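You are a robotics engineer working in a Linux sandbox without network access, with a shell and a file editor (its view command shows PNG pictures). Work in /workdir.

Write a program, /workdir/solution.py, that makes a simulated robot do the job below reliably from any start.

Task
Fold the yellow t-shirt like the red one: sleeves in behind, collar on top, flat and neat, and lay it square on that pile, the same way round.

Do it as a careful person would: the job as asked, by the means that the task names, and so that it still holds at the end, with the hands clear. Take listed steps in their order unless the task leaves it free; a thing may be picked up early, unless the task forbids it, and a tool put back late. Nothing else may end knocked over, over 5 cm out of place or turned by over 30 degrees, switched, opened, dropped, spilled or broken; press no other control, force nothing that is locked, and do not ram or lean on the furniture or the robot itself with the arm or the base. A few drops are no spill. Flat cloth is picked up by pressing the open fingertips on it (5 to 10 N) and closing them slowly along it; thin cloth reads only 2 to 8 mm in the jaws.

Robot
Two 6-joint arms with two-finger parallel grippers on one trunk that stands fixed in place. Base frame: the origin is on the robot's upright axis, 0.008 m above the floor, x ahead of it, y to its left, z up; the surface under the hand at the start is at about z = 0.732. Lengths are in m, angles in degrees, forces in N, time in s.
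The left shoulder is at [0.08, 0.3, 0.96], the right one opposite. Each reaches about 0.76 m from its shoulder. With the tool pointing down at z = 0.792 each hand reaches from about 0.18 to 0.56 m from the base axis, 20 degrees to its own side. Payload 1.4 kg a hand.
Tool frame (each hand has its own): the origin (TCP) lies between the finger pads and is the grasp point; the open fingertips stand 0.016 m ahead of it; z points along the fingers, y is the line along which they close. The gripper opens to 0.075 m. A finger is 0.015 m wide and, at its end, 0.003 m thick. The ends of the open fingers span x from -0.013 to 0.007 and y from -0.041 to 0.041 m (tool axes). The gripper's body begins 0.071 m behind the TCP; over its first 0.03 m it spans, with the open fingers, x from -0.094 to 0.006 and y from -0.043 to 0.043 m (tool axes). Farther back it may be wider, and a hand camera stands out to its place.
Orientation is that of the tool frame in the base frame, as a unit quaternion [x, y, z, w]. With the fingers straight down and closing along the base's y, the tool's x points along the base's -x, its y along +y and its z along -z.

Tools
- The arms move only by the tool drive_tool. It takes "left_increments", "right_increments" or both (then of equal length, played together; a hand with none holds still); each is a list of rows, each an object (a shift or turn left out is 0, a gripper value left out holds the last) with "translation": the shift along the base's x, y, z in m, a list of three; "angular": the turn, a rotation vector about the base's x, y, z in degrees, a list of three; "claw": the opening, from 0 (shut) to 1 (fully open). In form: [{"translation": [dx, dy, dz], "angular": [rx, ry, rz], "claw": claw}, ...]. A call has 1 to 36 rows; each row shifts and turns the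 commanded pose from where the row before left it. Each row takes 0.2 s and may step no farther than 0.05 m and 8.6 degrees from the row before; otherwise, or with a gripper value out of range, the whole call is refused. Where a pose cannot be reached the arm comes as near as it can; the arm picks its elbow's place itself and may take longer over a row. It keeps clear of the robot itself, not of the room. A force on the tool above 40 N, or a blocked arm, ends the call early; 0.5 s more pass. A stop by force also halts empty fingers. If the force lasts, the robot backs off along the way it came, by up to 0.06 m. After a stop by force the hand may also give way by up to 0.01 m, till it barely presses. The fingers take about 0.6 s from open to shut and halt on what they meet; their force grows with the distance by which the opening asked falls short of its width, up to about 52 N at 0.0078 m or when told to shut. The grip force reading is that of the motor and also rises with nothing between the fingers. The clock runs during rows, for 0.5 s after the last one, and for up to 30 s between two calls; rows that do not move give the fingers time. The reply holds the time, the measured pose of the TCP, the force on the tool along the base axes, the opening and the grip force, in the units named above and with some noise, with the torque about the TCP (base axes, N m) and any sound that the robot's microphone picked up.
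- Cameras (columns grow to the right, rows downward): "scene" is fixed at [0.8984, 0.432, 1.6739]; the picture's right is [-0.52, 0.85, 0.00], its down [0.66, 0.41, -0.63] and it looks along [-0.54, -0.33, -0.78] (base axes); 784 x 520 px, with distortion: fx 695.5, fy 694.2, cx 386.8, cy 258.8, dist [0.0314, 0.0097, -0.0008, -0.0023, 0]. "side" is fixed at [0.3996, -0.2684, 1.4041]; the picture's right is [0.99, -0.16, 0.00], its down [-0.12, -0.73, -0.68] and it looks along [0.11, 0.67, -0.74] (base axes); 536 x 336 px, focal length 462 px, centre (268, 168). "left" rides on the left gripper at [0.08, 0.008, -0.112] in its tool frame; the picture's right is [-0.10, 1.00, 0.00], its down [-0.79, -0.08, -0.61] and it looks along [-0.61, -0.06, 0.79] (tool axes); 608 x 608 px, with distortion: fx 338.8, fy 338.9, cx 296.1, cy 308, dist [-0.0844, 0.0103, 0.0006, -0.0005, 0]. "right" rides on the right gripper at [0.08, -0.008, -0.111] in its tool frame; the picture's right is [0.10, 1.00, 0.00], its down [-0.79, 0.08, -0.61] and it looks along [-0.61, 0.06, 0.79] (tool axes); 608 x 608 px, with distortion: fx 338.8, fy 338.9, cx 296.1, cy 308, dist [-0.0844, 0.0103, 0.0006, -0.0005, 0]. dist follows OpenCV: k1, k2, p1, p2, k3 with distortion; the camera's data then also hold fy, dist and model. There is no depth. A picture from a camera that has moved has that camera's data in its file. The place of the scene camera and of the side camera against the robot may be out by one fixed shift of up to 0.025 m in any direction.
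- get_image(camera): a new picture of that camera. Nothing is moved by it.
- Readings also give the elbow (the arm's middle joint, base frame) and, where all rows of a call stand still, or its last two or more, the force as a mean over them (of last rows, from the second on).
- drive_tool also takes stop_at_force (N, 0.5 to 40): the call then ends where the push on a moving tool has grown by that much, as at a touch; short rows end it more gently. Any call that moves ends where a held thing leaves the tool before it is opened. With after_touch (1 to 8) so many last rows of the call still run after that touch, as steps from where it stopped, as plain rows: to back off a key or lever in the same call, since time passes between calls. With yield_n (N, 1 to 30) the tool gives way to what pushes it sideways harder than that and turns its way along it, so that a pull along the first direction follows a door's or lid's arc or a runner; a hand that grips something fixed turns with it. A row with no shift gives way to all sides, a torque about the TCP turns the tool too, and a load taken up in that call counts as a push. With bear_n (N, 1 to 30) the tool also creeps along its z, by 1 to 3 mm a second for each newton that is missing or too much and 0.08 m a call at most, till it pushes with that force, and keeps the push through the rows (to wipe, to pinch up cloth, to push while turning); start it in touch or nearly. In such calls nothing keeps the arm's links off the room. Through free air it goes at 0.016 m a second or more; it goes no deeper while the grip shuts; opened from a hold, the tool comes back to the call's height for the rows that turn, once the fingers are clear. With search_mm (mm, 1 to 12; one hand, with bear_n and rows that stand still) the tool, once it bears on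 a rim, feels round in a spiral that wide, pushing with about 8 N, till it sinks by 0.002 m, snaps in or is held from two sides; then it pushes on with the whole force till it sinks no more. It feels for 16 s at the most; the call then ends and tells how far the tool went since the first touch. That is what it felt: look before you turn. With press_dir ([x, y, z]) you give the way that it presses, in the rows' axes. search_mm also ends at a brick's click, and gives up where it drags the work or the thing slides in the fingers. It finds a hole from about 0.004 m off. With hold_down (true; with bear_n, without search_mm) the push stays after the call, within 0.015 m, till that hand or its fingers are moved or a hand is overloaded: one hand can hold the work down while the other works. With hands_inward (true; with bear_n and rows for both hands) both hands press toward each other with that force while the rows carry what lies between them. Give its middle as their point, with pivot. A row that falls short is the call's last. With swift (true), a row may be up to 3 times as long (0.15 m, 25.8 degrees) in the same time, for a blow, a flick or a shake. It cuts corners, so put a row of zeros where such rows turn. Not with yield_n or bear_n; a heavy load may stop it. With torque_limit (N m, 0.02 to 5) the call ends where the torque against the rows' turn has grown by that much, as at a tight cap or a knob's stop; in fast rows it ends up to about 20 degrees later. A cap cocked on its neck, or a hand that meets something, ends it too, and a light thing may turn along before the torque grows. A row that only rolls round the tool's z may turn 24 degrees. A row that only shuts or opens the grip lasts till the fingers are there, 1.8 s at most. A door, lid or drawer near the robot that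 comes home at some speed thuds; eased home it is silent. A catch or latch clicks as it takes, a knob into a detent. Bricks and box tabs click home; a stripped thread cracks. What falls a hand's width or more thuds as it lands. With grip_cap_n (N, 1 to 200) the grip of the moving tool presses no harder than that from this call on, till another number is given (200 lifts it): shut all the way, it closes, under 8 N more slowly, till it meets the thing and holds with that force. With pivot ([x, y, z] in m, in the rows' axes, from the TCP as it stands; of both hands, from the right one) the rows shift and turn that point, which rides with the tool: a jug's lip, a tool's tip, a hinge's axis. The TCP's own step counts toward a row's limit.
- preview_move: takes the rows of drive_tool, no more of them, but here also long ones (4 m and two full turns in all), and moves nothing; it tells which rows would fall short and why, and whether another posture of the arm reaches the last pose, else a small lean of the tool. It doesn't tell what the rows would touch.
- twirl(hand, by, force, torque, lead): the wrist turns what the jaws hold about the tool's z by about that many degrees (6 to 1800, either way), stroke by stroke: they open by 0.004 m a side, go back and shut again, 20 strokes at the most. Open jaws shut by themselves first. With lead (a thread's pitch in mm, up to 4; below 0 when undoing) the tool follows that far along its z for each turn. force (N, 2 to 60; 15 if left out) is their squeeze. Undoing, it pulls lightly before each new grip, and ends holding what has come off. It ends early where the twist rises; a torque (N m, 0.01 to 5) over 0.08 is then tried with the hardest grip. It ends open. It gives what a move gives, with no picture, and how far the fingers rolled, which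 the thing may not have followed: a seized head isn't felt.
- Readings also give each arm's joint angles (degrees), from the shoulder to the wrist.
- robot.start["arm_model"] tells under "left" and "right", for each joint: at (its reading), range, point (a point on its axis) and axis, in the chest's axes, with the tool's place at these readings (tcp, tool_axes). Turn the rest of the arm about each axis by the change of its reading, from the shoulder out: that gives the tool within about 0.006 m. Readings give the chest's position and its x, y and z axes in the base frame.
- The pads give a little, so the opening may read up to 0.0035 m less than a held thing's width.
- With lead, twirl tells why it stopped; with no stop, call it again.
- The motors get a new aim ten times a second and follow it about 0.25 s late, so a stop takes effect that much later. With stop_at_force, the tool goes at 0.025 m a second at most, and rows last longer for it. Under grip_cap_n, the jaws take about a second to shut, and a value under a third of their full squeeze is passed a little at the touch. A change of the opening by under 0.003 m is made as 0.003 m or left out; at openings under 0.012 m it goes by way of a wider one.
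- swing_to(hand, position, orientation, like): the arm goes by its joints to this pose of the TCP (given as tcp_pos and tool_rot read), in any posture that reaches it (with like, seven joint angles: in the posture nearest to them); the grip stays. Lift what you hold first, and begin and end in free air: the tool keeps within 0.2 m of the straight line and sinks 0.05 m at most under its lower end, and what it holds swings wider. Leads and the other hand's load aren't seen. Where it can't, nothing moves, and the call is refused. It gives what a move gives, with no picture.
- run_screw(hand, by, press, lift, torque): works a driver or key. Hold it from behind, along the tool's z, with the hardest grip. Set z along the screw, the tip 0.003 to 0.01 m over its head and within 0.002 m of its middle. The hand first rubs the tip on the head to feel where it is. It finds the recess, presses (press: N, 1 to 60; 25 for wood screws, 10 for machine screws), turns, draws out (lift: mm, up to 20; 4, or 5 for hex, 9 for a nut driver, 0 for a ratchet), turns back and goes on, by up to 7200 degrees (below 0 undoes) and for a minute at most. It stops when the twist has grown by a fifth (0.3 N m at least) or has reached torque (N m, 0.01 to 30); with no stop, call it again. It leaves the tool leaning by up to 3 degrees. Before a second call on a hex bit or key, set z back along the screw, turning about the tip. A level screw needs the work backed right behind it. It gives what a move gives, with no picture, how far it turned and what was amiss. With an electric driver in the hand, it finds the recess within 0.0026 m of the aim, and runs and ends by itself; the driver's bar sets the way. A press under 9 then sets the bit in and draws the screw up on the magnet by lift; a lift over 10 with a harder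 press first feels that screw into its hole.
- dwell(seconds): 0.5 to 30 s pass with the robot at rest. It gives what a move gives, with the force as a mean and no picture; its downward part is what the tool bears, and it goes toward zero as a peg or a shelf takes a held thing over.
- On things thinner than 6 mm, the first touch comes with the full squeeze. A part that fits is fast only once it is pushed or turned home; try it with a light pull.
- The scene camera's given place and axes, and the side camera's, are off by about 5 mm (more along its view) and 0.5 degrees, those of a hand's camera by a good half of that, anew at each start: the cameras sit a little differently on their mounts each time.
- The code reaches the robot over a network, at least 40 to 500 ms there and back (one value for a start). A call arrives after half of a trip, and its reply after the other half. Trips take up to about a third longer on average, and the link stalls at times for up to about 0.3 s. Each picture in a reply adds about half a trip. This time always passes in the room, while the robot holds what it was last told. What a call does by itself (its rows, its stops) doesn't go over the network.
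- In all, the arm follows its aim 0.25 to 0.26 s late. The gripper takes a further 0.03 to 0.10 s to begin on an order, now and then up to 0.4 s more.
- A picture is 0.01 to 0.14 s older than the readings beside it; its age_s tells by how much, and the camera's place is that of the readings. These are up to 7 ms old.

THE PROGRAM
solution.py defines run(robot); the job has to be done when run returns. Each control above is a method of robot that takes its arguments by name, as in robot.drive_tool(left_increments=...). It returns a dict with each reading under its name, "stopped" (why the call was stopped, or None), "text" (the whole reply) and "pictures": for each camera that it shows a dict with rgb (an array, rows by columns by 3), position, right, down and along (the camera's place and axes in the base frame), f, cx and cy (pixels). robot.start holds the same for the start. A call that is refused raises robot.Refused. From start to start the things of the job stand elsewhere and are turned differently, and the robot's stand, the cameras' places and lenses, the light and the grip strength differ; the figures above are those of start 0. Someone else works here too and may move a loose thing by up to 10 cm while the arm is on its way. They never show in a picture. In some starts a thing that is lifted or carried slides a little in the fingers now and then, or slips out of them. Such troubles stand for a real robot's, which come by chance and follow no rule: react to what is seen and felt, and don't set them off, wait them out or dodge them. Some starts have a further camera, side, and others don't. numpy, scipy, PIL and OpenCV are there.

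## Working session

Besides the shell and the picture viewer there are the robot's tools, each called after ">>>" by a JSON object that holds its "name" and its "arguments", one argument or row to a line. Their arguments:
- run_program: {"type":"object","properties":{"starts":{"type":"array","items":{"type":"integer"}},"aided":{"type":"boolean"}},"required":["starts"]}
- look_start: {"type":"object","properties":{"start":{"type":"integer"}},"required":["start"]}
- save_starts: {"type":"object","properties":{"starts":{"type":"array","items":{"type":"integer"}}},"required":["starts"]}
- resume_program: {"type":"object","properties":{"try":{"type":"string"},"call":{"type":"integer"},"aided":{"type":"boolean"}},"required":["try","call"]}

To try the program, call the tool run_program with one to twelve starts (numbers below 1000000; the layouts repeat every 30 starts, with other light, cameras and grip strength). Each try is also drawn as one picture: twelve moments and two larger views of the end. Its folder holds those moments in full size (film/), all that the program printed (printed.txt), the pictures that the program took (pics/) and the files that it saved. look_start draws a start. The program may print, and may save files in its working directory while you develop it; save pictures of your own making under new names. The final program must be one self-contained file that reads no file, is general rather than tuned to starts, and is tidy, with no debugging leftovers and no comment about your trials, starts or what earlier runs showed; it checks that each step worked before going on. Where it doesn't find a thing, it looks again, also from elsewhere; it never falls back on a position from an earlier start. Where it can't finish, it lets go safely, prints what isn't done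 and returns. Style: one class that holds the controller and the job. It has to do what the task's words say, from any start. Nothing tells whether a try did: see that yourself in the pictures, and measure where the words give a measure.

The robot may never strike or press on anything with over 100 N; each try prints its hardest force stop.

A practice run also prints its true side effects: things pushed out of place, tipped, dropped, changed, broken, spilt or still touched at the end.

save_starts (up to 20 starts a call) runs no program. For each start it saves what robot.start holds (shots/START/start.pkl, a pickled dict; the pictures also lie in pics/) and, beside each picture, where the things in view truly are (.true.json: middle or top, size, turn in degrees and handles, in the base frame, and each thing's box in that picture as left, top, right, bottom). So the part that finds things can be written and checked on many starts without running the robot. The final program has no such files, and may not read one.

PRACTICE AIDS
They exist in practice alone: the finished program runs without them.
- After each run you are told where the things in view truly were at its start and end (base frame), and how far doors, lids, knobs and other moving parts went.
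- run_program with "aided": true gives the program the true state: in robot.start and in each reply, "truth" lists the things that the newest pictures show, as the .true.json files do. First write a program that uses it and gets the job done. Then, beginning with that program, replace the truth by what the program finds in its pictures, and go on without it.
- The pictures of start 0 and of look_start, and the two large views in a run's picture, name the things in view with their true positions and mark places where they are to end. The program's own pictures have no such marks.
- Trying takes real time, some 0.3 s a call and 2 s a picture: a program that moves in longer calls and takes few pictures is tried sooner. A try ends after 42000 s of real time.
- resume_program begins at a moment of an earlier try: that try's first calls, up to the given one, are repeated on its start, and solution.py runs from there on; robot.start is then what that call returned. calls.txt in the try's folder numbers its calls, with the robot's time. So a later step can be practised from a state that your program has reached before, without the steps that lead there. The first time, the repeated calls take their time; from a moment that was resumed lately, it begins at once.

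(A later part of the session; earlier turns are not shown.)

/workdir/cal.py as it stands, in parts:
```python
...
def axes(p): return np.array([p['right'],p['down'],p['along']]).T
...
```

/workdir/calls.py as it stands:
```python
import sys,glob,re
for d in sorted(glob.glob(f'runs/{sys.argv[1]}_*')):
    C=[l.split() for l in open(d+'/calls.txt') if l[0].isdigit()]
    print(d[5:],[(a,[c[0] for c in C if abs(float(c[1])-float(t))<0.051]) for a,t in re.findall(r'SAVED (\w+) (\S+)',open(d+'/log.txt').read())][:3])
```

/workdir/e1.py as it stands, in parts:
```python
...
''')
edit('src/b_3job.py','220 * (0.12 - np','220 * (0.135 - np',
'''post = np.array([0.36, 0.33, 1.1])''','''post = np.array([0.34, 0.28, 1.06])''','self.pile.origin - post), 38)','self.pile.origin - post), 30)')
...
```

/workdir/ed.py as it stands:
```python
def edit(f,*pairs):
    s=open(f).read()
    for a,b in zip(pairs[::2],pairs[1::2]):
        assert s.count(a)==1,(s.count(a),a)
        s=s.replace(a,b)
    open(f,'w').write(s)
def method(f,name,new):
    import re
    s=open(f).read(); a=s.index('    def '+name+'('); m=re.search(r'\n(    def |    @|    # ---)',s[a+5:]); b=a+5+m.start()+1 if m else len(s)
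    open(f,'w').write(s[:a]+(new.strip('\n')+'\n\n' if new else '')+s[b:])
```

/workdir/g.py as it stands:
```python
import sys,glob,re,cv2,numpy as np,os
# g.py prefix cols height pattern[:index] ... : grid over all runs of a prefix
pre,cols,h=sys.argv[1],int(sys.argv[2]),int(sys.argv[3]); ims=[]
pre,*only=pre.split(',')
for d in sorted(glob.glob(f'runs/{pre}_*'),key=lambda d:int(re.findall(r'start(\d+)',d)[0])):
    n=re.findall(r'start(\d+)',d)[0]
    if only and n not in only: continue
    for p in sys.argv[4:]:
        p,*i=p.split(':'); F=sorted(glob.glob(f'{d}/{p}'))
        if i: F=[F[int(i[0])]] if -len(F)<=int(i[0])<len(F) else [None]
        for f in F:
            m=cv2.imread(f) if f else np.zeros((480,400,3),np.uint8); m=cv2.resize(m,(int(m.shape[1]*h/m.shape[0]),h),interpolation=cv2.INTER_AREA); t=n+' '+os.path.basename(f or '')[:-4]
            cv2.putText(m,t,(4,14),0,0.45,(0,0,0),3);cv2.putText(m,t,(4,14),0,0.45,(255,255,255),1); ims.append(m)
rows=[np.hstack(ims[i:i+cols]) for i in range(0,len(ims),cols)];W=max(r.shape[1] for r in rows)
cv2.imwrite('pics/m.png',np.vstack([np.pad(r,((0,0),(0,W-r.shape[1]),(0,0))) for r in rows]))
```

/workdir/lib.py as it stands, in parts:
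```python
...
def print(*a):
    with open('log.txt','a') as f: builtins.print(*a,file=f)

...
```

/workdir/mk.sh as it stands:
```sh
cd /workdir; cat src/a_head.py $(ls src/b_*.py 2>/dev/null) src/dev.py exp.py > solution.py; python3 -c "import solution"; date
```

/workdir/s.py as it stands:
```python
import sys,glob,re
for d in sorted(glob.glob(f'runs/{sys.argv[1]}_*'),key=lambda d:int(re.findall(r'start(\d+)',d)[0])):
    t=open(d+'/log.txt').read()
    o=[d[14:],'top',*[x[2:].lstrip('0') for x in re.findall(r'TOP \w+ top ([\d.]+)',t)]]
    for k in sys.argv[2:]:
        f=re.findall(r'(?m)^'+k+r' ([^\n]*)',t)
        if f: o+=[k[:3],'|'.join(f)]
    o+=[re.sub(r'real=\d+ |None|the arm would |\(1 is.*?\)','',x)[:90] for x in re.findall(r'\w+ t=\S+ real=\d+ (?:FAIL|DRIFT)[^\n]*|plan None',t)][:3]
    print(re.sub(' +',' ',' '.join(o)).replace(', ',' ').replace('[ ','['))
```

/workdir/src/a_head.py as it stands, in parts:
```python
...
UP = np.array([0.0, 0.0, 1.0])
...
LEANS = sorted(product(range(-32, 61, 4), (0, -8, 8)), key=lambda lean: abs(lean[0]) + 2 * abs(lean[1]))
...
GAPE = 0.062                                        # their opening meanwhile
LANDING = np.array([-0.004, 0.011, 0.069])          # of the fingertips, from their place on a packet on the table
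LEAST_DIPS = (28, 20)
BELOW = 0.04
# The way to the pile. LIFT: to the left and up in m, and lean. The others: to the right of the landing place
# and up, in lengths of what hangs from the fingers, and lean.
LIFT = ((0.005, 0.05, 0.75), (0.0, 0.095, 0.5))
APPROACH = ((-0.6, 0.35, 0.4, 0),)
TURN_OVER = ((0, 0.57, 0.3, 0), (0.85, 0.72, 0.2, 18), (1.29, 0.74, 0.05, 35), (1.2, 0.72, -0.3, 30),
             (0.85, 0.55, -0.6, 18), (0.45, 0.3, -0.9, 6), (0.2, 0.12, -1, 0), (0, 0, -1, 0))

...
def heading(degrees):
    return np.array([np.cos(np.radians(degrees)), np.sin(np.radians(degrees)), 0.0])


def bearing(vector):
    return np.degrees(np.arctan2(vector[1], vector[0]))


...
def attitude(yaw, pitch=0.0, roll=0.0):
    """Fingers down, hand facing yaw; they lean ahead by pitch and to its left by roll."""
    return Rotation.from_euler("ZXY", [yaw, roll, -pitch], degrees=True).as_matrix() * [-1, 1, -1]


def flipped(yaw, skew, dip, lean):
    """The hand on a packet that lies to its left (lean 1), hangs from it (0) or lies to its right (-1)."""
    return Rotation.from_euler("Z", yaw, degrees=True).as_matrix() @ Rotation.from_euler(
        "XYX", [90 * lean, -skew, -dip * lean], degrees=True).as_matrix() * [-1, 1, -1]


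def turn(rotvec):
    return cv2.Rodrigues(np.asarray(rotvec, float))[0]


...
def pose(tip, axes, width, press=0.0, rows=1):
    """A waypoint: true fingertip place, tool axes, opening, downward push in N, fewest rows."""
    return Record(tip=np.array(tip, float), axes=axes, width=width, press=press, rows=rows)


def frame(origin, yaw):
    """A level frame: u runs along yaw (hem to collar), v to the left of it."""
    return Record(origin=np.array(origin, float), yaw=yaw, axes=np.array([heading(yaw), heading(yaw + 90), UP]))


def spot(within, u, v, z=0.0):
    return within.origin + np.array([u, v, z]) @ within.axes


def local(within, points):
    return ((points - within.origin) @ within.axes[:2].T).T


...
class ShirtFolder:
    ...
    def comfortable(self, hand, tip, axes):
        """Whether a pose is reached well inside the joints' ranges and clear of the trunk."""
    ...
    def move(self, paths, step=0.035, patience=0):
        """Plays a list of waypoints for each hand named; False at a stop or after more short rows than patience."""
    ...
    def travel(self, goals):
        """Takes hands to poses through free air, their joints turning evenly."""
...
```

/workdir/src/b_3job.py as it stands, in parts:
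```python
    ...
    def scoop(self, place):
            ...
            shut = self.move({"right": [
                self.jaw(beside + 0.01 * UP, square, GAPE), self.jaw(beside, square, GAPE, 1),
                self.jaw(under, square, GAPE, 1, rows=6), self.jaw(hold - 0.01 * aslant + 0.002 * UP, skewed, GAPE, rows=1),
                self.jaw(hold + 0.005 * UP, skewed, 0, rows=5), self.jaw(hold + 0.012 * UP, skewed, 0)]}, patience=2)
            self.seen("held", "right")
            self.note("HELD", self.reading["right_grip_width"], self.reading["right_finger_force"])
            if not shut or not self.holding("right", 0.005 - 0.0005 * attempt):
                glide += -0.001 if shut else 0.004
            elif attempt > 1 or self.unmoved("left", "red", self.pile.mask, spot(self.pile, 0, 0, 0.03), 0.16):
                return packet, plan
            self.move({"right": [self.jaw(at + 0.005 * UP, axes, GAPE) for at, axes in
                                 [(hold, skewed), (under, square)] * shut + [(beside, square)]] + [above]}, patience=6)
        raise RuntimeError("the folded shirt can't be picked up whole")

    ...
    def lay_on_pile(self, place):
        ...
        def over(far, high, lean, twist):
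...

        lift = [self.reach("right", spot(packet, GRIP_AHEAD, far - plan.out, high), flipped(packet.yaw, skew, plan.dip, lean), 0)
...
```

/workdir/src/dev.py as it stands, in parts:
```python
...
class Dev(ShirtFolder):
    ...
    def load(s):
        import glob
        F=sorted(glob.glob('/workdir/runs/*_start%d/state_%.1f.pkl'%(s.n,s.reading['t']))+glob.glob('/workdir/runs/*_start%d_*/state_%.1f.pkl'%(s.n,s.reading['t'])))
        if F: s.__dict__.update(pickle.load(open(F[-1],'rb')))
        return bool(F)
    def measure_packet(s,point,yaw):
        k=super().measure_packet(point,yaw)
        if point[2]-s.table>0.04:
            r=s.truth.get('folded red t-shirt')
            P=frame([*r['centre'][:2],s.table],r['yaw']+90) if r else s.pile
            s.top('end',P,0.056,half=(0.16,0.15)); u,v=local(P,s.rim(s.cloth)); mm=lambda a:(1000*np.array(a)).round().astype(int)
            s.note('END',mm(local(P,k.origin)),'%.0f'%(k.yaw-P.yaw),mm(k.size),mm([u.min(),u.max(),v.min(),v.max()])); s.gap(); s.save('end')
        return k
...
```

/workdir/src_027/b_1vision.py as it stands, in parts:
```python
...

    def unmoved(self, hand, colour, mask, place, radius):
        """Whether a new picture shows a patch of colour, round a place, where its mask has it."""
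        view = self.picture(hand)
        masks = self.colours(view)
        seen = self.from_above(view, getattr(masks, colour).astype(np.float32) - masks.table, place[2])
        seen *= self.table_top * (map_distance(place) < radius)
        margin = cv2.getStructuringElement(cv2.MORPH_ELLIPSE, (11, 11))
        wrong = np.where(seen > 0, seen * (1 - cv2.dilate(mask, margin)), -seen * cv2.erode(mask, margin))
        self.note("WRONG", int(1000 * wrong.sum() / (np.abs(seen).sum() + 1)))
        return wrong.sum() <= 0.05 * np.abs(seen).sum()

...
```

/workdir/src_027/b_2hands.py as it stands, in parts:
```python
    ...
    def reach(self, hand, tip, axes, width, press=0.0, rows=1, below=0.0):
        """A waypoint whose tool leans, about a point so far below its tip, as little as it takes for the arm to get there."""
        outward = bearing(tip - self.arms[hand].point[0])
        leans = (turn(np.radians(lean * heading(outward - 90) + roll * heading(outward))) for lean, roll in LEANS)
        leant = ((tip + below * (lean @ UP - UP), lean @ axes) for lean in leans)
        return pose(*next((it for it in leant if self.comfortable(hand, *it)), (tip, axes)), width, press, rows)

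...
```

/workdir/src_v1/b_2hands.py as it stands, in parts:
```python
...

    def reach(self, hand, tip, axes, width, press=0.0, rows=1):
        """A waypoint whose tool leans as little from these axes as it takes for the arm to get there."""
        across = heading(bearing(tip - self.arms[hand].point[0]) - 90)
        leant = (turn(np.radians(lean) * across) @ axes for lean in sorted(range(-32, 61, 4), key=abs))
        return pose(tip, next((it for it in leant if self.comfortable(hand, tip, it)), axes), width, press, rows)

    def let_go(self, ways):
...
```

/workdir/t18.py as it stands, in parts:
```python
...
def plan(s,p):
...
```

View /workdir/pics/m.png

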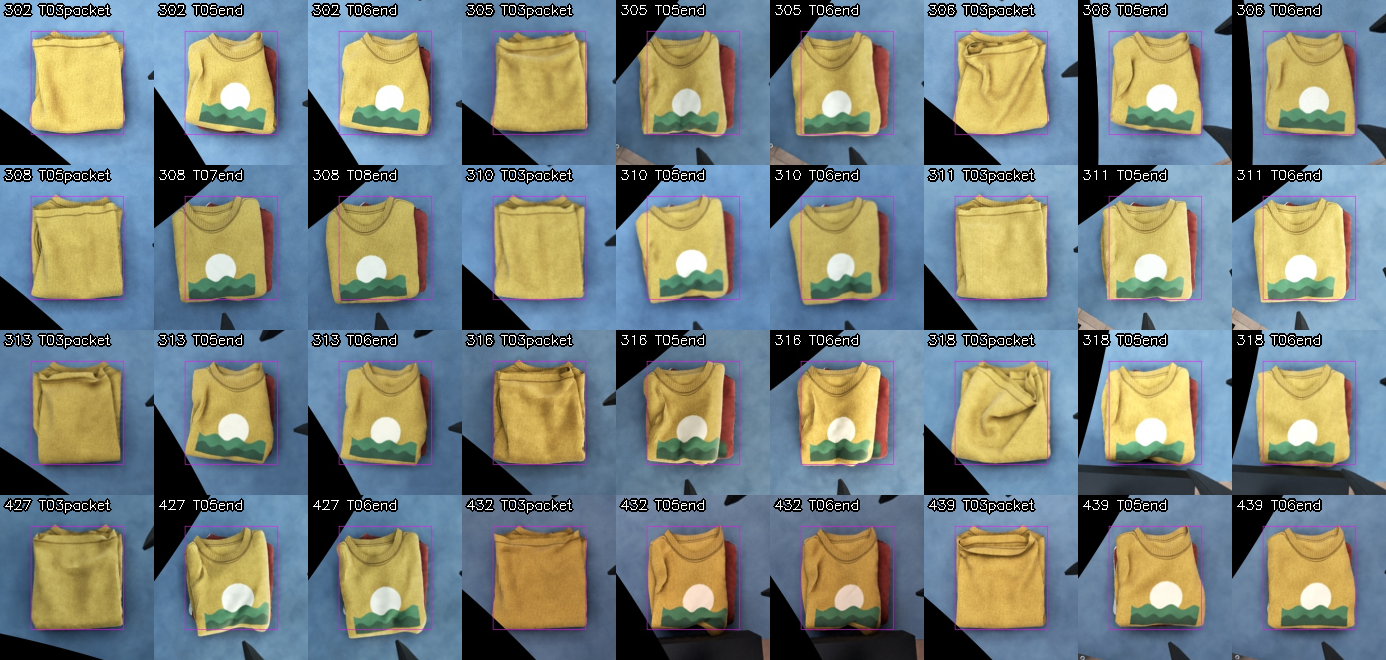

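```bash
cd /workdir && cat > t19.py <<'EOF'
from off import *
for pre in sys.argv[1:]:
  for d in sorted(glob.glob(f'runs/{pre}_*')):
    t=open(d+'/log.txt').read()
    st=pickle.load(open(sorted(glob.glob(d+'/state_*.pkl'))[-1],'rb'));S=st['shirt'];P=st['pile']
    r=st['truth']['folded red t-shirt'];R=frame([*r['centre'][:2],0],r['yaw']+90)
    before=np.array(eval(re.findall(r'TOP packet top \S+ \S+ (.*)',t)[-1]))
    m=re.findall(r'r \[([^\]]*)\] err[^\n]*\nSNAP \d+held (\[\[.*?\]\]) (\[.*?\])',t)[-1]
    tip=np.array(m[0].split(),float);held=local(S,np.array(eval(m[1])+[eval(m[2])])).T
    end=np.array(eval(re.findall(r'TOP end top \S+ \S+ (.*)',t)[0]));end=local(R,np.array([spot(S,*e) for e in end])).T
    mm=lambda a:(1000*a).round().astype(int)
    print(d[14:],re.findall(r'CARRY (.*)',t)[-1],'push',mm((held-before)[[3,4]].mean(0)),'neck-tip',mm(held[4]-local(S,tip)),'neck end',mm(end[4]),'pile err',mm(local(R,P.origin)),'%.0f'%(P.yaw-R.yaw),mm(P.size),re.findall(r'END (.*)',t)[0])
EOF
python3 t19.py 031 027; grep -n "WRONG\|HELD" runs/031_start308/log.txt | tail -8;  python3 g.py 031 6 230 '*held*:-1'
```

```text
302 55 28 20 push [2 7] neck-tip [70 49] neck end [86 -9] pile err [ 0 -4] -1 [182 172] [-4  5] 3 [198 177] [-99  99 -88  90]
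305 20 28 20 push [1 3] neck-tip [71 41] neck end [85 25] pile err [-1 -2] 1 [184 173] [-6 23] 5 [205 167] [-104  101  -66  107]
306 25 28 20 push [1 5] neck-tip [65 49] neck end [86 -9] pile err [ 3 -7] -0 [184 174] [ 1 -5] -2 [197 179] [-100   98  -92   87]
308 15 28 20 push [0 4] neck-tip [66 37] neck end [82 39] pile err [ 1 -4] 1 [185 174] [-5 22] 6 [200 174] [-105   99  -69  115]
310 20 28 20 push [1 5] neck-tip [69 47] neck end [88 29] pile err [ 0 -4] 1 [184 173] [-6 16] 10 [197 171] [-107   99  -70  111]
311 5 28 20 push [-1  2] neck-tip [65 35] neck end [81 21] pile err [ 0 -1] -1 [186 173] [-6 18] 2 [196 175] [-103   92  -71  106]
313 50 28 20 push [2 7] neck-tip [67 43] neck end [ 80 -11] pile err [ 4 -3] -1 [183 171] [4 1] -2 [190 171] [-94  96 -83  89]
316 20 28 20 push [0 6] neck-tip [65 42] neck end [86 21] pile err [ 0 -1] -0 [187 174] [ 2 22] -3 [202 157] [-102  100  -61   97]
318 10 28 24 push [-2  0] neck-tip [62 41] neck end [85 17] pile err [-2 -1] -0 [185 174] [-8 15] 4 [198 176] [-103   95  -76  105]
427 20 28 20 push [0 2] neck-tip [53 30] neck end [80 18] pile err [-1 -4] 1 [185 172] [-6  3] 10 [191 167] [-113   97  -77   91]
432 15 28 28 push [0 7] neck-tip [64 41] neck end [84  0] pile err [ 0 -4] 2 [184 175] [-1 12] 5 [190 154] [-100  100  -66   88]
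439 20 28 20 push [0 2] neck-tip [65 47] neck end [ 86 -12] pile err [-1 -3] -0 [185 174] [ 1 -8] 2 [195 176] [-95 100 -98  80]
242 55 28 20 push [1 4] neck-tip [69 44] neck end [96 12] pile err [ 1 -4] -1 [184 173] [ 7 -8] 8 [188 179] [ -85  103 -103   89]
244 40 28 20 push [2 4] neck-tip [71 37] neck end [89  4] pile err [ 0 -4] 0 [185 174] [ 0 -4] 2 [196 181] [-96 100 -97  85]
246 20 28 20 push [-1  7] neck-tip [63 55] neck end [ 89 -18] pile err [ 2 -6] -0 [185 173] [  3 -11] -6 [196 175] [-101  105 -104   83]
247 0 28 20 push [0 4] neck-tip [52 32] neck end [73  7] pile err [-1 -3] -0 [184 172] [-14   6] 1 [190 158] [-111   82  -72   85]
252 0 28 32 push [0 2] neck-tip [67 34] neck end [91 18] pile err [ 1 -5] 2 [182 175] [  3 -12] 6 [194 203] [-103  102 -110   93]
253 50 28 20 push [1 5] neck-tip [72 41] neck end [93 -1] pile err [ 4 -3] -1 [183 173] [ 6 -9] 1 [197 176] [-91 105 -98  80]
254 5 28 20 push [0 2] neck-tip [67 32] neck end [90 13] pile err [ 0 -4] 1 [185 172] [-2 -1] 1 [194 177] [-100   95  -89   88]
255 30 28 20 push [0 3] neck-tip [71 42] neck end [90  4] pile err [ 1 -4] -0 [186 174] [5 0] -1 [193 182] [-93 100 -90  93]
258 10 28 20 push [-1  6] neck-tip [63 45] neck end [ 85 -19] pile err [-1 -2] -1 [185 172] [-3 -6] -1 [185 183] [-95  90 -98  86]
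259 0 28 20 push [-1  1] neck-tip [63 36] neck end [92 16] pile err [ 1 -5] 1 [186 173] [5 2] 7 [194 178] [-101  107  -81   93]
272 55 28 20 push [2 4] neck-tip [71 44] neck end [91  3] pile err [ 0 -4] -1 [185 172] [ 3 -1] -1 [194 183] [-95  99 -92  92]
277 0 28 20 push [0 5] neck-tip [52 33] neck end [74 13] pile err [-1 -4] -0 [185 173] [-13   4] 5 [190 182] [-113   86  -82   97]
150:WRONG 0
151:WRONG 0
181:WRONG 1
185:HELD 0.008 18.6
186:WRONG 68
198:WRONG 1
202:HELD 0.0084 17.3
203:WRONG 48
```

View /workdir/pics/m.png

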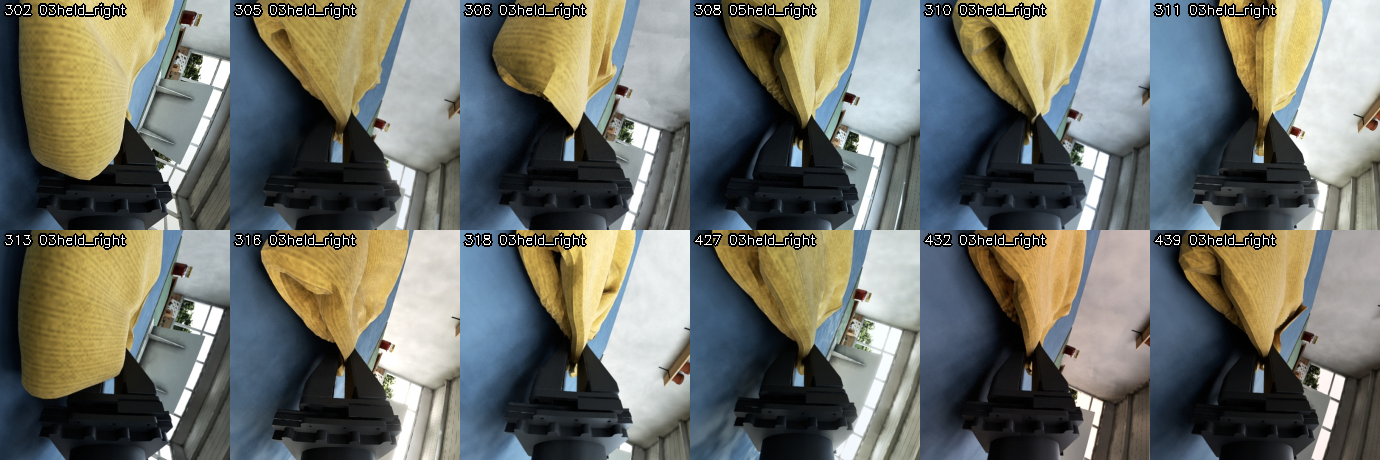

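```bash
cd /workdir && python3 calls.py 031 | sed -n '4p;8p;11p'; python3 - <<'EOF'
from off import *
for d in sorted(glob.glob('runs/027_*')):
    t=open(d+'/log.txt').read()
    st=pickle.load(open(sorted(glob.glob(d+'/state_*.pkl'))[-1],'rb'));S=st['shirt']
    r=st['truth']['folded red t-shirt'];R=frame([*r['centre'][:2],0],r['yaw']+90)
    m=re.findall(r'SNAP \d+laid (\[\[.*?\]\]) (\[.*?\])',t)[-1]
    laid=local(R,np.array(eval(m[0])+[eval(m[1])])).T
    end=np.array(eval(re.findall(r'TOP end top \S+ \S+ (.*)',t)[0]));end=local(R,np.array([spot(S,*e) for e in end])).T
    print(d[14:],(1000*(end-laid)).round().astype(int).tolist())
EOF
grep -A1 "^carry\|^lay_on" runs/031_start{308,310,439}/log.txt | grep " r \[" | cut -c15-200
cat > exp.py <<'EOF'
SHOW=('held',)
BASE={}
V={}
def look(c): return c.measure_packet(spot(c.pile,0,0,0.056),c.pile.yaw)
def stroke(c,a,b,yaw,press,width=0.07,z=0.05):
    A=attitude(c.pile.yaw+yaw); R=lambda p,dz,f=0,rows=3:c.reach('right',spot(c.pile,*p,z+dz),A,width,f,rows)
    c.travel({'right':R(a,0.055)}); c.move({'right':[R(a,0,press,4),R(b,0,press,6),R(b,0.055)]},patience=4)
def resumed(c):
    stroke(c,(0,-0.02),(0,-0.045),-90,3); look(c)
    stroke(c,(0,0.02),(0,0.06),-90,0,z=0.058); look(c)
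EOF
sh mk.sh
```

```text
031_start308 [('strip', ['91']), ('half', ['114']), ('end', ['143'])]
031_start316 [('strip', ['91']), ('half', ['105']), ('end', ['122'])]
031_start432 [('strip', ['91']), ('half', ['114']), ('end', ['131'])]
242 [[2, -1], [0, 0], [0, 0], [0, 1], [-1, 1]]
244 [[-1, 4], [-1, 1], [0, 2], [-1, 1], [-2, 2]]
246 [[0, 3], [0, 0], [1, 3], [0, 1], [1, 0]]
247 [[1, 5], [0, 0], [-2, 1], [0, 0], [2, 1]]
252 [[1, 7], [0, 0], [-1, 0], [0, 0], [2, 3]]
253 [[-3, 5], [0, 0], [-2, 0], [-1, 1], [-1, 3]]
254 [[3, 6], [0, 0], [1, 3], [1, 0], [3, 2]]
255 [[0, 5], [-1, -1], [-2, 6], [0, 4], [-1, 3]]
258 [[-1, 5], [0, -1], [0, 2], [0, 1], [0, -1]]
259 [[1, 8], [0, -1], [2, 3], [1, 2], [4, 3]]
272 [[-1, 1], [0, 0], [0, 5], [0, 2], [1, 1]]
277 [[1, 16], [3, 6], [-1, 7], [3, 7], [4, 11]]
308/log.txt-    r [ 0.3895 -0.397   0.1111] err [ 0.5 -2.5 -2.7] [ 0.  -0.1 -0.4] F [-4.0, 3.0, 0.0] w 0.008 17.0 q [-26  38  85  71  61 -53]
308/log.txt-    r [ 0.4263 -0.4616  0.0652] err [-1.4 -0.9 -3.8] [0.1 1.  0.3] F [-0.2, 0.5, 1.9] w 0.008 16.1 q [ -3  43 150 -77 128 -72]
308/log.txt-    r [ 0.3753 -0.4088  0.1367] err [ 0.1 -0.1 -1.1] [-0.1  0.3  0. ] F [1.6, -0.1, -2.9] w 0.0403 0.0 q [ 10  14 162 -54 140 -63]
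310/log.txt-    r [ 0.4535 -0.3365  0.1115] err [ 2.2 -1.2 -1.6] [-0.1 -0.3 -0.7] F [-3.6, 2.0, 0.0] w 0.0076 18.1 q [-15  44  74  70  58 -45]
310/log.txt-    r [ 0.4942 -0.3972  0.0663] err [-0.5  0.1 -2.7] [0.5 0.5 0.7] F [0.2, -0.7, 2.3] w 0.0074 16.9 q [  7  44 138 -65 129 -74]
310/log.txt-    r [ 0.4325 -0.3551  0.1347] err [ 0.2 -1.4 -3.1] [0.2 0.2 0.5] F [0.0, 0.3, -2.2] w 0.0401 0.0 q [ 18  20 152 -49 139 -67]
439/log.txt-    r [ 0.3987 -0.333   0.111 ] err [ 1.  -1.2 -1.6] [-0.3  0.6 -0.8] F [-2.2, 1.1, -0.1] w 0.0078 20.2 q [-19  26 104  49  58 -27]
439/log.txt-    r [ 0.4221 -0.4053  0.068 ] err [ 3.9 -1.6 -1. ] [-0.  -0.5  0.3] F [-1.2, -0.7, 1.3] w 0.0076 19.0 q [ 12  40 140 -48 149 -54]
439/log.txt-    r [ 0.3764 -0.3433  0.135 ] err [ 2.8 -1.2 -2.8] [-0.1 -0.4 -0.1] F [1.1, 0.4, -1.8] w 0.0398 0.1 q [ 26  19 140  -3 158 -28]
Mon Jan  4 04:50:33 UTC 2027
```

>>> {"name": "resume_program", "arguments": {
  "try": "031_start316",
  "call": 122,
  "aided": true
}}

```text
start 316: the program ran to its end; ended at 217 s after 10 calls; force stops 0; side effects: none; picture: runs/032_start316/film.png
truly, at the start (base frame, m): yellow t-shirt middle [0.454, -0.002, 0.745], its own corners (two of the hem, then the upper outer ends) [[0.24, -0.14, 0.744], [0.259, 0.161, 0.745], [0.569, 0.222, 0.745], [0.541, -0.238, 0.745]], the middle of its top edge [0.634, -0.013, 0.744], 100% lying open; folded red t-shirt middle [0.462, -0.487, 0.773], turned -56.0 degrees; folded white t-shirt middle [0.461, -0.486, 0.752], turned -58.0 degrees
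truly, at the end (base frame, m): yellow t-shirt middle [0.445, -0.477, 0.798], its own corners (two of the hem, then the upper outer ends) [[0.507, -0.417, 0.792], [0.543, -0.468, 0.785], [0.447, -0.451, 0.792], [0.488, -0.505, 0.812]], the middle of its top edge [0.524, -0.419, 0.785], 24% lying open; folded red t-shirt middle [0.462, -0.487, 0.773], turned -56.0 degrees; folded white t-shirt middle [0.461, -0.486, 0.752], turned -58.0 degrees; lint roller middle [0.779, -0.597, 0.768], turned -94.0 degrees
```

```bash
cd /workdir; cut -c1-200 runs/032*/log.txt; python3 g.py 032 6 300 'T*end*'
```

```text
travel t=200.1 real=2 
    r [ 0.4752 -0.5071  0.1056] err [ 1.7 -1.4  0.6] [-0.2 -0.3 -0.2] F [-6.0, 2.5, -1.5] w 0.0699 0.1 q [-29  56  47  75  89  25]
stroke t=203.3 real=34 
    r [ 0.4871 -0.5241  0.1006] err [-0.3  2.4 -4.4] [0.2 0.5 0.3] F [4.7, -2.2, 1.7] w 0.0699 0.0 q [-30  58  44  73  89  23]
travel t=206.4 real=39 
    r [ 0.4208 -0.5231  0.2375] err [ 0.2  1.4 -3.8] [-0.1  0.7  0.2] F [3.8, -3.4, 1.5] w 0.0731 0.0 q [-44  34  60  83  74  68]
TOP end top 0.090 0.24 [[0.296, -0.415], [0.333, -0.46], [0.24, -0.453], [0.287, -0.506], [0.316, -0.421]]
END [ 4 12] 1 [195 159] [-94 102 -66  92]
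GAP 58 73
SAVED end 207.5
travel t=210.3 real=42 
    r [ 0.4505 -0.4722  0.1121] err [-0.8  0.2 -0.9] [ 0.1  0.3 -0.2] F [-3.2, 0.4, -0.6] w 0.0699 0.0 q [-27  45  66  68  89  27]
stroke t=213.5 real=61 
    r [ 0.4297 -0.4399  0.1082] err [ 0.6 -0.7 -4.8] [-0.4  0.4 -0. ] F [-1.4, 0.8, -0.5] w 0.0699 0.1 q [-24  37  80  61  90  30]
travel t=216.1 real=63 
    r [ 0.4225 -0.5247  0.2382] err [ 1.9 -0.2 -3.1] [-0.   0.4  0.2] F [2.5, -2.0, 1.2] w 0.0731 0.1 q [-44  34  60  83  74  68]
TOP end top 0.089 0.24 [[0.294, -0.411], [0.333, -0.46], [0.236, -0.448], [0.281, -0.5], [0.311, -0.412]]
END [ 2 19] -0 [199 158] [-97 101 -60  99]
GAP 62 70
SAVED end 217.2
```

View /workdir/pics/m.png

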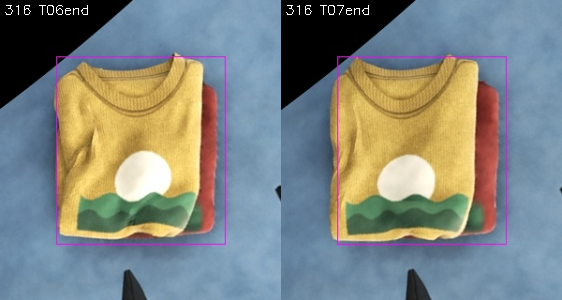

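```bash
cd /workdir && grep -B2 -A1 "^pat" runs/031_start432/log.txt | cut -c1-200; tail -22 runs/031_start432/calls.txt | tr '\n' ';'; python3 - <<'EOF'
from ed import *
edit('src/a_head.py','BELOW = 0.04\n','','[-0.004, 0.011, 0.069]','[-0.001, 0.002, 0.069]',
'''TURN_OVER = ((0, 0.57, 0.3, 0), (0.85, 0.72, 0.2, 18), (1.29, 0.74, 0.05, 35), (1.2, 0.72, -0.3, 30),
             (0.85, 0.55, -0.6, 18), (0.45, 0.3, -0.9, 6), (0.2, 0.12, -1, 0), (0, 0, -1, 0))''',
'''TURN_OVER = ((-0.07, 0.57, 0.3, 0), (0.66, 0.73, 0.2, 0.5), (1, 0.8, 0.05, 1), (0.95, 0.75, -0.3, 0.85),
             (0.68, 0.56, -0.6, 0.5), (0.36, 0.31, -0.9, 0.15), (0.16, 0.12, -1, 0), (0, 0, -1, 0))''','(-0.6, 0.35, 0.4, 0)','(-0.67, 0.35, 0.4, 0)')
edit('src/b_3job.py','''            axes = flipped(pile.yaw + twist, skew, plan.last_dip, lean)
            return self.reach("right", end + plan.hang * (high * UP - far * pile.axes[1]), axes, 0, rows=2, below=BELOW * high)
''','''            twist *= 32 - 0.35 * skew
            right = far * plan.hang + 0.06 * np.sin(np.radians(twist))
            return self.reach("right", end + high * plan.hang * UP - right * pile.axes[1],
                              flipped(pile.yaw + twist, skew, plan.last_dip, lean), 0, rows=2)
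''','spot(self.pile, 0, 0, 0.03), 0.16)','spot(self.pile, 0, 0, 0.03), 0.16, 0.13)')
edit('src/b_1vision.py','place, radius):','place, radius, allowed=0.05):','<= 0.05 * np','<= allowed * np')
method('src/b_2hands.py','reach','''    def reach(self, hand, tip, axes, width, press=0.0, rows=1):
        """A waypoint whose tool leans as little as it takes for the arm to get there."""
        outward = bearing(tip - self.arms[hand].point[0])
        leant = (turn(np.radians(lean * heading(outward - 90) + roll * heading(outward))) @ axes for lean, roll in LEANS)
        return pose(tip, next((it for it in leant if self.comfortable(hand, tip, it)), axes), width, press, rows)
''')
edit('exp.py','V={}\n','''V={}
H2=list(TURN_OVER);H2[2]=(0.97,0.89,0.05,1);H2[3]=(0.93,0.79,-0.3,0.85)
for n in range(480,510): V[n]=dict(TURN_OVER=H2)
''')
EOF
sh mk.sh
```

```text
travel t=222.4 real=1020 
    r [ 0.3267 -0.2771  0.1001] err [ 1.7  0.9 -2.9] [-0.1 -0.3 -0.4] F [-0.3, -0.6, 1.0] w 0.0496 0.0 q [  3  12 118  48  88   5]
pat t=242.9 real=1229 FAIL None["row 1 (row 1: the arm would meet the robot's body; short by 0.049 m and 8.0 degrees)"]
    r [ 0.2022 -0.3024  0.0993] err [ 1.2 65.6 -3.7] [-4.5  6.1  0.4] F [0.4, 0.4, -0.8] w 0.0496 0.1 q [ -1   1 136  56  88   1]
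130 217.8 s drive_tool;131 219.0 s dwell;132 219.1 s get_image;133 222.4 s drive_tool;134 230.4 s drive_tool;135 235.9 s drive_tool;136 236.8 s drive_tool;137 237.6 s drive_tool;138 238.5 s drive_tool;139 239.4 s drive_tool;140 240.3 s drive_tool;141 241.2 s drive_tool;142 242.0 s drive_tool;143 242.9 s drive_tool;144 246.1 s drive_tool;145 247.0 s swing_to;146 248.1 s dwell;147 248.3 s get_image;148 249.3 s drive_tool;149 250.2 s drive_tool;150 252.5 s drive_tool;151 256.4 s drive_tool;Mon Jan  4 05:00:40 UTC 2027
```

>>> {"name": "run_program", "arguments": {
  "starts": [457,460,462,463,466,469,487,490,492,493,496,499],
  "aided": true
}}

```text
start 457: the program ran to its end; ended at 272 s after 133 calls; force stops 0; side effects: none; picture: runs/033_start457/film.png
truly, at the start (base frame, m): yellow t-shirt middle [0.487, 0.092, 0.742], its own corners (two of the hem, then the upper outer ends) [[0.252, -0.005, 0.742], [0.325, 0.287, 0.743], [0.641, 0.29, 0.743], [0.529, -0.156, 0.743]], the middle of its top edge [0.662, 0.048, 0.742], 100% lying open; folded red t-shirt middle [0.506, -0.295, 0.771], turned -48.0 degrees; folded white t-shirt middle [0.505, -0.292, 0.75], turned -51.0 degrees
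truly, at the end (base frame, m): yellow t-shirt middle [0.489, -0.307, 0.794], its own corners (two of the hem, then the upper outer ends) [[0.535, -0.229, 0.789], [0.532, -0.249, 0.782], [0.47, -0.268, 0.79], [0.543, -0.329, 0.801]], the middle of its top edge [0.558, -0.236, 0.782], 26% lying open; folded red t-shirt middle [0.506, -0.295, 0.771], turned -48.0 degrees; folded white t-shirt middle [0.505, -0.292, 0.75], turned -51.0 degrees

start 460: the program ran to its end; ended at 292 s after 144 calls; force stops 0; side effects: none; picture: runs/033_start460/film.png
truly, at the start (base frame, m): yellow t-shirt middle [0.483, -0.016, 0.751], its own corners (two of the hem, then the upper outer ends) [[0.273, -0.16, 0.751], [0.284, 0.141, 0.751], [0.592, 0.211, 0.752], [0.577, -0.249, 0.752]], the middle of its top edge [0.663, -0.022, 0.751], 100% lying open; folded red t-shirt middle [0.503, -0.448, 0.779], turned -56.0 degrees; folded white t-shirt middle [0.503, -0.446, 0.759], turned -59.0 degrees
truly, at the end (base frame, m): yellow t-shirt middle [0.5, -0.444, 0.803], its own corners (two of the hem, then the upper outer ends) [[0.547, -0.369, 0.799], [0.577, -0.399, 0.791], [0.484, -0.399, 0.799], [0.537, -0.461, 0.814]], the middle of its top edge [0.573, -0.386, 0.795], 26% lying open; folded red t-shirt middle [0.503, -0.448, 0.779], turned -56.0 degrees; folded white t-shirt middle [0.503, -0.446, 0.759], turned -59.0 degrees

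start 462: the program ran to its end; ended at 285 s after 151 calls; force stops 0; side effects: none; picture: runs/033_start462/film.png
truly, at the start (base frame, m): yellow t-shirt middle [0.398, 0.018, 0.742], its own corners (two of the hem, then the upper outer ends) [[0.203, -0.145, 0.742], [0.184, 0.156, 0.743], [0.485, 0.254, 0.743], [0.513, -0.205, 0.743]], the middle of its top edge [0.578, 0.029, 0.742], 100% lying open; folded red t-shirt middle [0.271, -0.335, 0.771], turned -95.0 degrees; folded white t-shirt middle [0.276, -0.33, 0.75], turned -97.0 degrees
truly, at the end (base frame, m): yellow t-shirt middle [0.262, -0.338, 0.794], its own corners (two of the hem, then the upper outer ends) [[0.362, -0.321, 0.787], [0.307, -0.323, 0.782], [0.284, -0.303, 0.79], [0.283, -0.388, 0.802]], the middle of its top edge [0.364, -0.345, 0.784], 27% lying open; folded red t-shirt middle [0.271, -0.335, 0.771], turned -95.0 degrees; folded white t-shirt middle [0.276, -0.33, 0.75], turned -97.0 degrees

start 463: the program ran to its end; ended at 281 s after 142 calls; force stops 0; side effects: none; picture: runs/033_start463/film.png
truly, at the start (base frame, m): yellow t-shirt middle [0.408, 0.089, 0.736], its own corners (two of the hem, then the upper outer ends) [[0.206, -0.065, 0.736], [0.2, 0.236, 0.736], [0.505, 0.321, 0.737], [0.514, -0.139, 0.737]], the middle of its top edge [0.588, 0.093, 0.736], 100% lying open; folded red t-shirt middle [0.493, -0.323, 0.764], turned -116.0 degrees; folded white t-shirt middle [0.494, -0.319, 0.744], turned -119.0 degrees
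truly, at the end (base frame, m): yellow t-shirt middle [0.483, -0.32, 0.789], its own corners (two of the hem, then the upper outer ends) [[0.559, -0.35, 0.785], [0.541, -0.393, 0.78], [0.513, -0.296, 0.783], [0.483, -0.37, 0.796]], the middle of its top edge [0.564, -0.372, 0.776], 25% lying open; folded red t-shirt middle [0.493, -0.323, 0.764], turned -116.0 degrees; folded white t-shirt middle [0.494, -0.319, 0.744], turned -119.0 degrees

start 466: the program ran to its end; ended at 236 s after 133 calls; force stops 0; side effects: none; picture: runs/033_start466/film.png
truly, at the start (base frame, m): yellow t-shirt middle [0.454, -0.002, 0.749], its own corners (two of the hem, then the upper outer ends) [[0.24, -0.14, 0.749], [0.259, 0.161, 0.749], [0.569, 0.222, 0.75], [0.541, -0.238, 0.75]], the middle of its top edge [0.634, -0.013, 0.749], 100% lying open; folded red t-shirt middle [0.462, -0.487, 0.777], turned -56.0 degrees; folded white t-shirt middle [0.461, -0.486, 0.757], turned -58.0 degrees
truly, at the end (base frame, m): yellow t-shirt middle [0.458, -0.493, 0.799], its own corners (two of the hem, then the upper outer ends) [[0.515, -0.418, 0.794], [0.561, -0.484, 0.789], [0.454, -0.453, 0.796], [0.502, -0.509, 0.81]], the middle of its top edge [0.535, -0.43, 0.79], 28% lying open; folded red t-shirt middle [0.462, -0.488, 0.777], turned -56.0 degrees; folded white t-shirt middle [0.461, -0.486, 0.757], turned -58.0 degrees

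start 469: the program ran to its end; ended at 257 s after 133 calls; force stops 0; side effects: none; picture: runs/033_start469/film.png
truly, at the start (base frame, m): yellow t-shirt middle [0.468, -0.022, 0.741], its own corners (two of the hem, then the upper outer ends) [[0.253, -0.158, 0.741], [0.274, 0.142, 0.742], [0.585, 0.2, 0.742], [0.553, -0.259, 0.742]], the middle of its top edge [0.648, -0.035, 0.741], 100% lying open; folded red t-shirt middle [0.41, -0.453, 0.769], turned -74.0 degrees; folded white t-shirt middle [0.414, -0.443, 0.749], turned -77.0 degrees
truly, at the end (base frame, m): yellow t-shirt middle [0.393, -0.445, 0.792], its own corners (two of the hem, then the upper outer ends) [[0.475, -0.387, 0.784], [0.492, -0.468, 0.786], [0.404, -0.416, 0.787], [0.422, -0.48, 0.806]], the middle of its top edge [0.487, -0.417, 0.781], 26% lying open; folded red t-shirt middle [0.41, -0.453, 0.769], turned -74.0 degrees; folded white t-shirt middle [0.414, -0.443, 0.749], turned -77.0 degrees

start 487: the program ran to its end; ended at 247 s after 133 calls; force stops 0; side effects: none; picture: runs/033_start487/film.png
truly, at the start (base frame, m): yellow t-shirt middle [0.487, 0.092, 0.75], its own corners (two of the hem, then the upper outer ends) [[0.252, -0.005, 0.749], [0.325, 0.287, 0.75], [0.641, 0.29, 0.75], [0.529, -0.156, 0.75]], the middle of its top edge [0.662, 0.048, 0.749], 100% lying open; folded red t-shirt middle [0.506, -0.295, 0.778], turned -48.0 degrees; folded white t-shirt middle [0.505, -0.292, 0.757], turned -51.0 degrees
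truly, at the end (base frame, m): yellow t-shirt middle [0.491, -0.309, 0.802], its own corners (two of the hem, then the upper outer ends) [[0.527, -0.221, 0.796], [0.572, -0.26, 0.789], [0.467, -0.283, 0.797], [0.543, -0.327, 0.81]], the middle of its top edge [0.559, -0.237, 0.795], 25% lying open; folded red t-shirt middle [0.506, -0.295, 0.778], turned -48.0 degrees; folded white t-shirt middle [0.505, -0.292, 0.757], turned -51.0 degrees

start 490: the program ran to its end; ended at 246 s after 133 calls; force stops 0; side effects: none; picture: runs/033_start490/film.png
truly, at the start (base frame, m): yellow t-shirt middle [0.483, -0.016, 0.747], its own corners (two of the hem, then the upper outer ends) [[0.273, -0.16, 0.747], [0.284, 0.141, 0.747], [0.592, 0.211, 0.748], [0.577, -0.249, 0.748]], the middle of its top edge [0.663, -0.022, 0.747], 100% lying open; folded red t-shirt middle [0.503, -0.448, 0.775], turned -56.0 degrees; folded white t-shirt middle [0.503, -0.446, 0.755], turned -59.0 degrees
truly, at the end (base frame, m): yellow t-shirt middle [0.505, -0.445, 0.798], its own corners (two of the hem, then the upper outer ends) [[0.548, -0.369, 0.795], [0.619, -0.436, 0.793], [0.496, -0.409, 0.794], [0.54, -0.46, 0.8]], the middle of its top edge [0.58, -0.38, 0.785], 28% lying open; folded red t-shirt middle [0.503, -0.448, 0.775], turned -56.0 degrees; folded white t-shirt middle [0.503, -0.446, 0.755], turned -59.0 degrees

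start 492: the program ran to its end; ended at 240 s after 151 calls; force stops 0; side effects: none; picture: runs/033_start492/film.png
truly, at the start (base frame, m): yellow t-shirt middle [0.398, 0.018, 0.748], its own corners (two of the hem, then the upper outer ends) [[0.203, -0.145, 0.747], [0.184, 0.156, 0.748], [0.485, 0.254, 0.748], [0.513, -0.205, 0.748]], the middle of its top edge [0.578, 0.029, 0.747], 100% lying open; folded red t-shirt middle [0.271, -0.335, 0.776], turned -95.0 degrees; folded white t-shirt middle [0.276, -0.33, 0.755], turned -97.0 degrees
truly, at the end (base frame, m): yellow t-shirt middle [0.26, -0.341, 0.798], its own corners (two of the hem, then the upper outer ends) [[0.35, -0.327, 0.792], [0.334, -0.395, 0.788], [0.284, -0.294, 0.795], [0.28, -0.392, 0.807]], the middle of its top edge [0.359, -0.348, 0.788], 26% lying open; folded red t-shirt middle [0.271, -0.335, 0.776], turned -95.0 degrees; folded white t-shirt middle [0.276, -0.33, 0.755], turned -97.0 degrees

start 493: the program ran to its end; ended at 276 s after 153 calls; force stops 0; side effects: none; picture: runs/033_start493/film.png
truly, at the start (base frame, m): yellow t-shirt middle [0.408, 0.089, 0.738], its own corners (two of the hem, then the upper outer ends) [[0.206, -0.065, 0.737], [0.2, 0.236, 0.738], [0.505, 0.321, 0.739], [0.513, -0.139, 0.739]], the middle of its top edge [0.588, 0.093, 0.737], 100% lying open; folded red t-shirt middle [0.492, -0.323, 0.766], turned -116.0 degrees; folded white t-shirt middle [0.494, -0.32, 0.745], turned -119.0 degrees
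truly, at the end (base frame, m): yellow t-shirt middle [0.482, -0.326, 0.789], its own corners (two of the hem, then the upper outer ends) [[0.572, -0.341, 0.783], [0.545, -0.378, 0.778], [0.51, -0.302, 0.785], [0.479, -0.376, 0.797]], the middle of its top edge [0.573, -0.365, 0.778], 27% lying open; folded red t-shirt middle [0.492, -0.323, 0.766], turned -116.0 degrees; folded white t-shirt middle [0.494, -0.32, 0.745], turned -119.0 degrees

start 496: the program ran to its end; ended at 254 s after 142 calls; force stops 0; side effects: none; picture: runs/033_start496/film.png
truly, at the start (base frame, m): yellow t-shirt middle [0.454, -0.002, 0.735], its own corners (two of the hem, then the upper outer ends) [[0.24, -0.14, 0.735], [0.259, 0.161, 0.736], [0.569, 0.222, 0.736], [0.541, -0.238, 0.736]], the middle of its top edge [0.634, -0.013, 0.735], 100% lying open; folded red t-shirt middle [0.462, -0.487, 0.764], turned -56.0 degrees; folded white t-shirt middle [0.461, -0.486, 0.743], turned -58.0 degrees
truly, at the end (base frame, m): yellow t-shirt middle [0.457, -0.495, 0.785], its own corners (two of the hem, then the upper outer ends) [[0.511, -0.416, 0.78], [0.569, -0.494, 0.783], [0.452, -0.447, 0.783], [0.504, -0.514, 0.795]], the middle of its top edge [0.536, -0.433, 0.775], 28% lying open; folded red t-shirt middle [0.462, -0.488, 0.764], turned -56.0 degrees; folded white t-shirt middle [0.461, -0.486, 0.743], turned -58.0 degrees

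start 499: the program ran to its end; ended at 235 s after 133 calls; force stops 0; side effects: none; picture: runs/033_start499/film.png
truly, at the start (base frame, m): yellow t-shirt middle [0.468, -0.022, 0.745], its own corners (two of the hem, then the upper outer ends) [[0.253, -0.158, 0.745], [0.274, 0.142, 0.746], [0.585, 0.2, 0.746], [0.553, -0.259, 0.746]], the middle of its top edge [0.648, -0.035, 0.745], 100% lying open; folded red t-shirt middle [0.41, -0.453, 0.773], turned -74.0 degrees; folded white t-shirt middle [0.414, -0.443, 0.753], turned -77.0 degrees
truly, at the end (base frame, m): yellow t-shirt middle [0.399, -0.451, 0.798], its own corners (two of the hem, then the upper outer ends) [[0.474, -0.387, 0.792], [0.493, -0.468, 0.789], [0.418, -0.443, 0.791], [0.431, -0.485, 0.811]], the middle of its top edge [0.495, -0.419, 0.794], 26% lying open; folded red t-shirt middle [0.41, -0.453, 0.773], turned -74.0 degrees; folded white t-shirt middle [0.414, -0.443, 0.753], turned -77.0 degrees
```

```bash
cd /workdir; python3 s.py 033 PINCH PACKET CARRY GAP END; python3 g.py 033 9 165 'T*packet*:-1' 'T*end*:0' 'T*end*:1'
```

```text
457 top 35 25 37 87 73 PIN 2.7|1.8|2.7|2.3|4.2 3.2 PAC [202 177] -0.7 CAR 20 28 20 GAP 35 86|19 97|21 95 END [-7 -3] 11 [187 164] [-111 95 -77 77]|[-9 0] 6 [199 158] [-114 95 -78 86]
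460 top 30 37 38 88 76 PIN 0.0|2.2|1.2|1.8|1.8|3.6 3.6 PAC [198 178] 0.9 CAR 20 28 20 GAP 47 72|39 84|43 82 END [7 3] 7 [193 165] [-96 109 -79 90]|[5 3] 10 [195 165] [-99 109 -79 94]
462 top 24 27 37 91 79 PIN 1.9|1.9|2.1|2.3|2.1 2.7 PAC [200 183] -5.5 CAR 15 28 24 GAP 55 82|53 88|55 85 END [-1 -5] 0 [203 170] [-103 100 -90 80]|[-1 -3] 0 [206 170] [-103 102 -88 82] pat t=268.2 FAIL ["row 1 (row 1: meet the robot's body; short by 0.049 m and 9.0 degrees)" travel t=272.3 DRIFT
463 top 26 28 39 97 79 PIN 2.2|1.4|2.9|1.8|2.5 3.2 PAC [193 185] 1.2 CAR 50 28 20 GAP 25 70|41 79|46 80 END [15 5] -1 [199 153] [-84 113 -72 82]|[4 -3] -1 [197 158] [-96 101 -82 77]
466 top 23 25 37 81 73 PIN 3.2|2.3|2.3|1.4|3.2 3.2 PAC [198 180] -1.5 CAR 20 28 20 GAP 36 65|78 76|80 75 END [3 -5] 3 [195 183] [-94 103 -100 87]|[2 -3] 4 [198 180] [-100 102 -97 91]
469 top 23 30 40 86 78 PIN 1.9|1.9|3.1|2.0|4.1 3.4 PAC [197 180] -1.1 CAR 20 28 20 GAP 53 60|80 70|82 69 END [-1 13] 2 [187 168] [-97 94 -70 97]|[-7 11] 1 [197 171] [-105 92 -76 96]
487 top 23 27 37 93 78 PIN 2.4|1.7|2.6|1.9|2.6 2.6 PAC [199 188] 1.4 CAR 20 28 20 GAP 51 83|57 88|59 88 END [-6 -5] 14 [186 174] [-114 96 -80 89]|[-10 0] 9 [196 170] [-115 95 -79 90]
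490 top 35 35 38 96 75 PIN 2.5|1.1|2.2|1.6|3.8 3.4 PAC [202 179] -2.8 CAR 20 28 20 GAP 36 64|94 70|97 67 END [15 -1] 16 [184 189] [-93 119 -82 92]|[11 1] 8 [200 183] [-97 116 -84 96]
492 top 26 27 34 76 71 PIN 2.9|1.7|2.8|1.7|2.4 2.9 PAC [201 173] -1.9 CAR 15 28 24 GAP 48 90|69 100|69 98 END [-4 -13] 1 [199 176] [-102 97 -102 75]|[-1 -12] -0 [199 175] [-101 99 -99 76] pat t=226.0 FAIL ["row 1 (row 1: meet the robot's body; short by 0.051 m and 8.0 degrees)" travel t=229.8 DRIFT
493 top 25 30 34 81 72 PIN 2.7|0.0|2.3|2.1|1.3|2.5 3.4 PAC [196 181] -1.5 CAR 50 28 20 GAP 59 76|47 83|46 81 END [5 -10] 3 [197 173] [-90 106 -100 77]|[2 -10] 3 [198 172] [-93 104 -98 76]
496 top 22 25 35 83 74 PIN 2.9|2.3|2.5|1.0|2.9 2.7 PAC [200 177] -2.1 CAR 20 28 20 GAP 41 81|93 86|97 85 END [3 -9] 2 [198 178] [-97 104 -98 81]|[0 -6] 4 [199 176] [-103 103 -95 86]
499 top 24 31 42 101 80 PIN 2.8|1.9|1.9|1.9|1.9 4.3 PAC [196 192] 0.0 CAR 20 28 20 GAP 54 63|82 51|83 48 END [8 4] 11 [184 171] [-94 110 -75 95]|[-1 6] 5 [198 172] [-105 103 -74 95]
```

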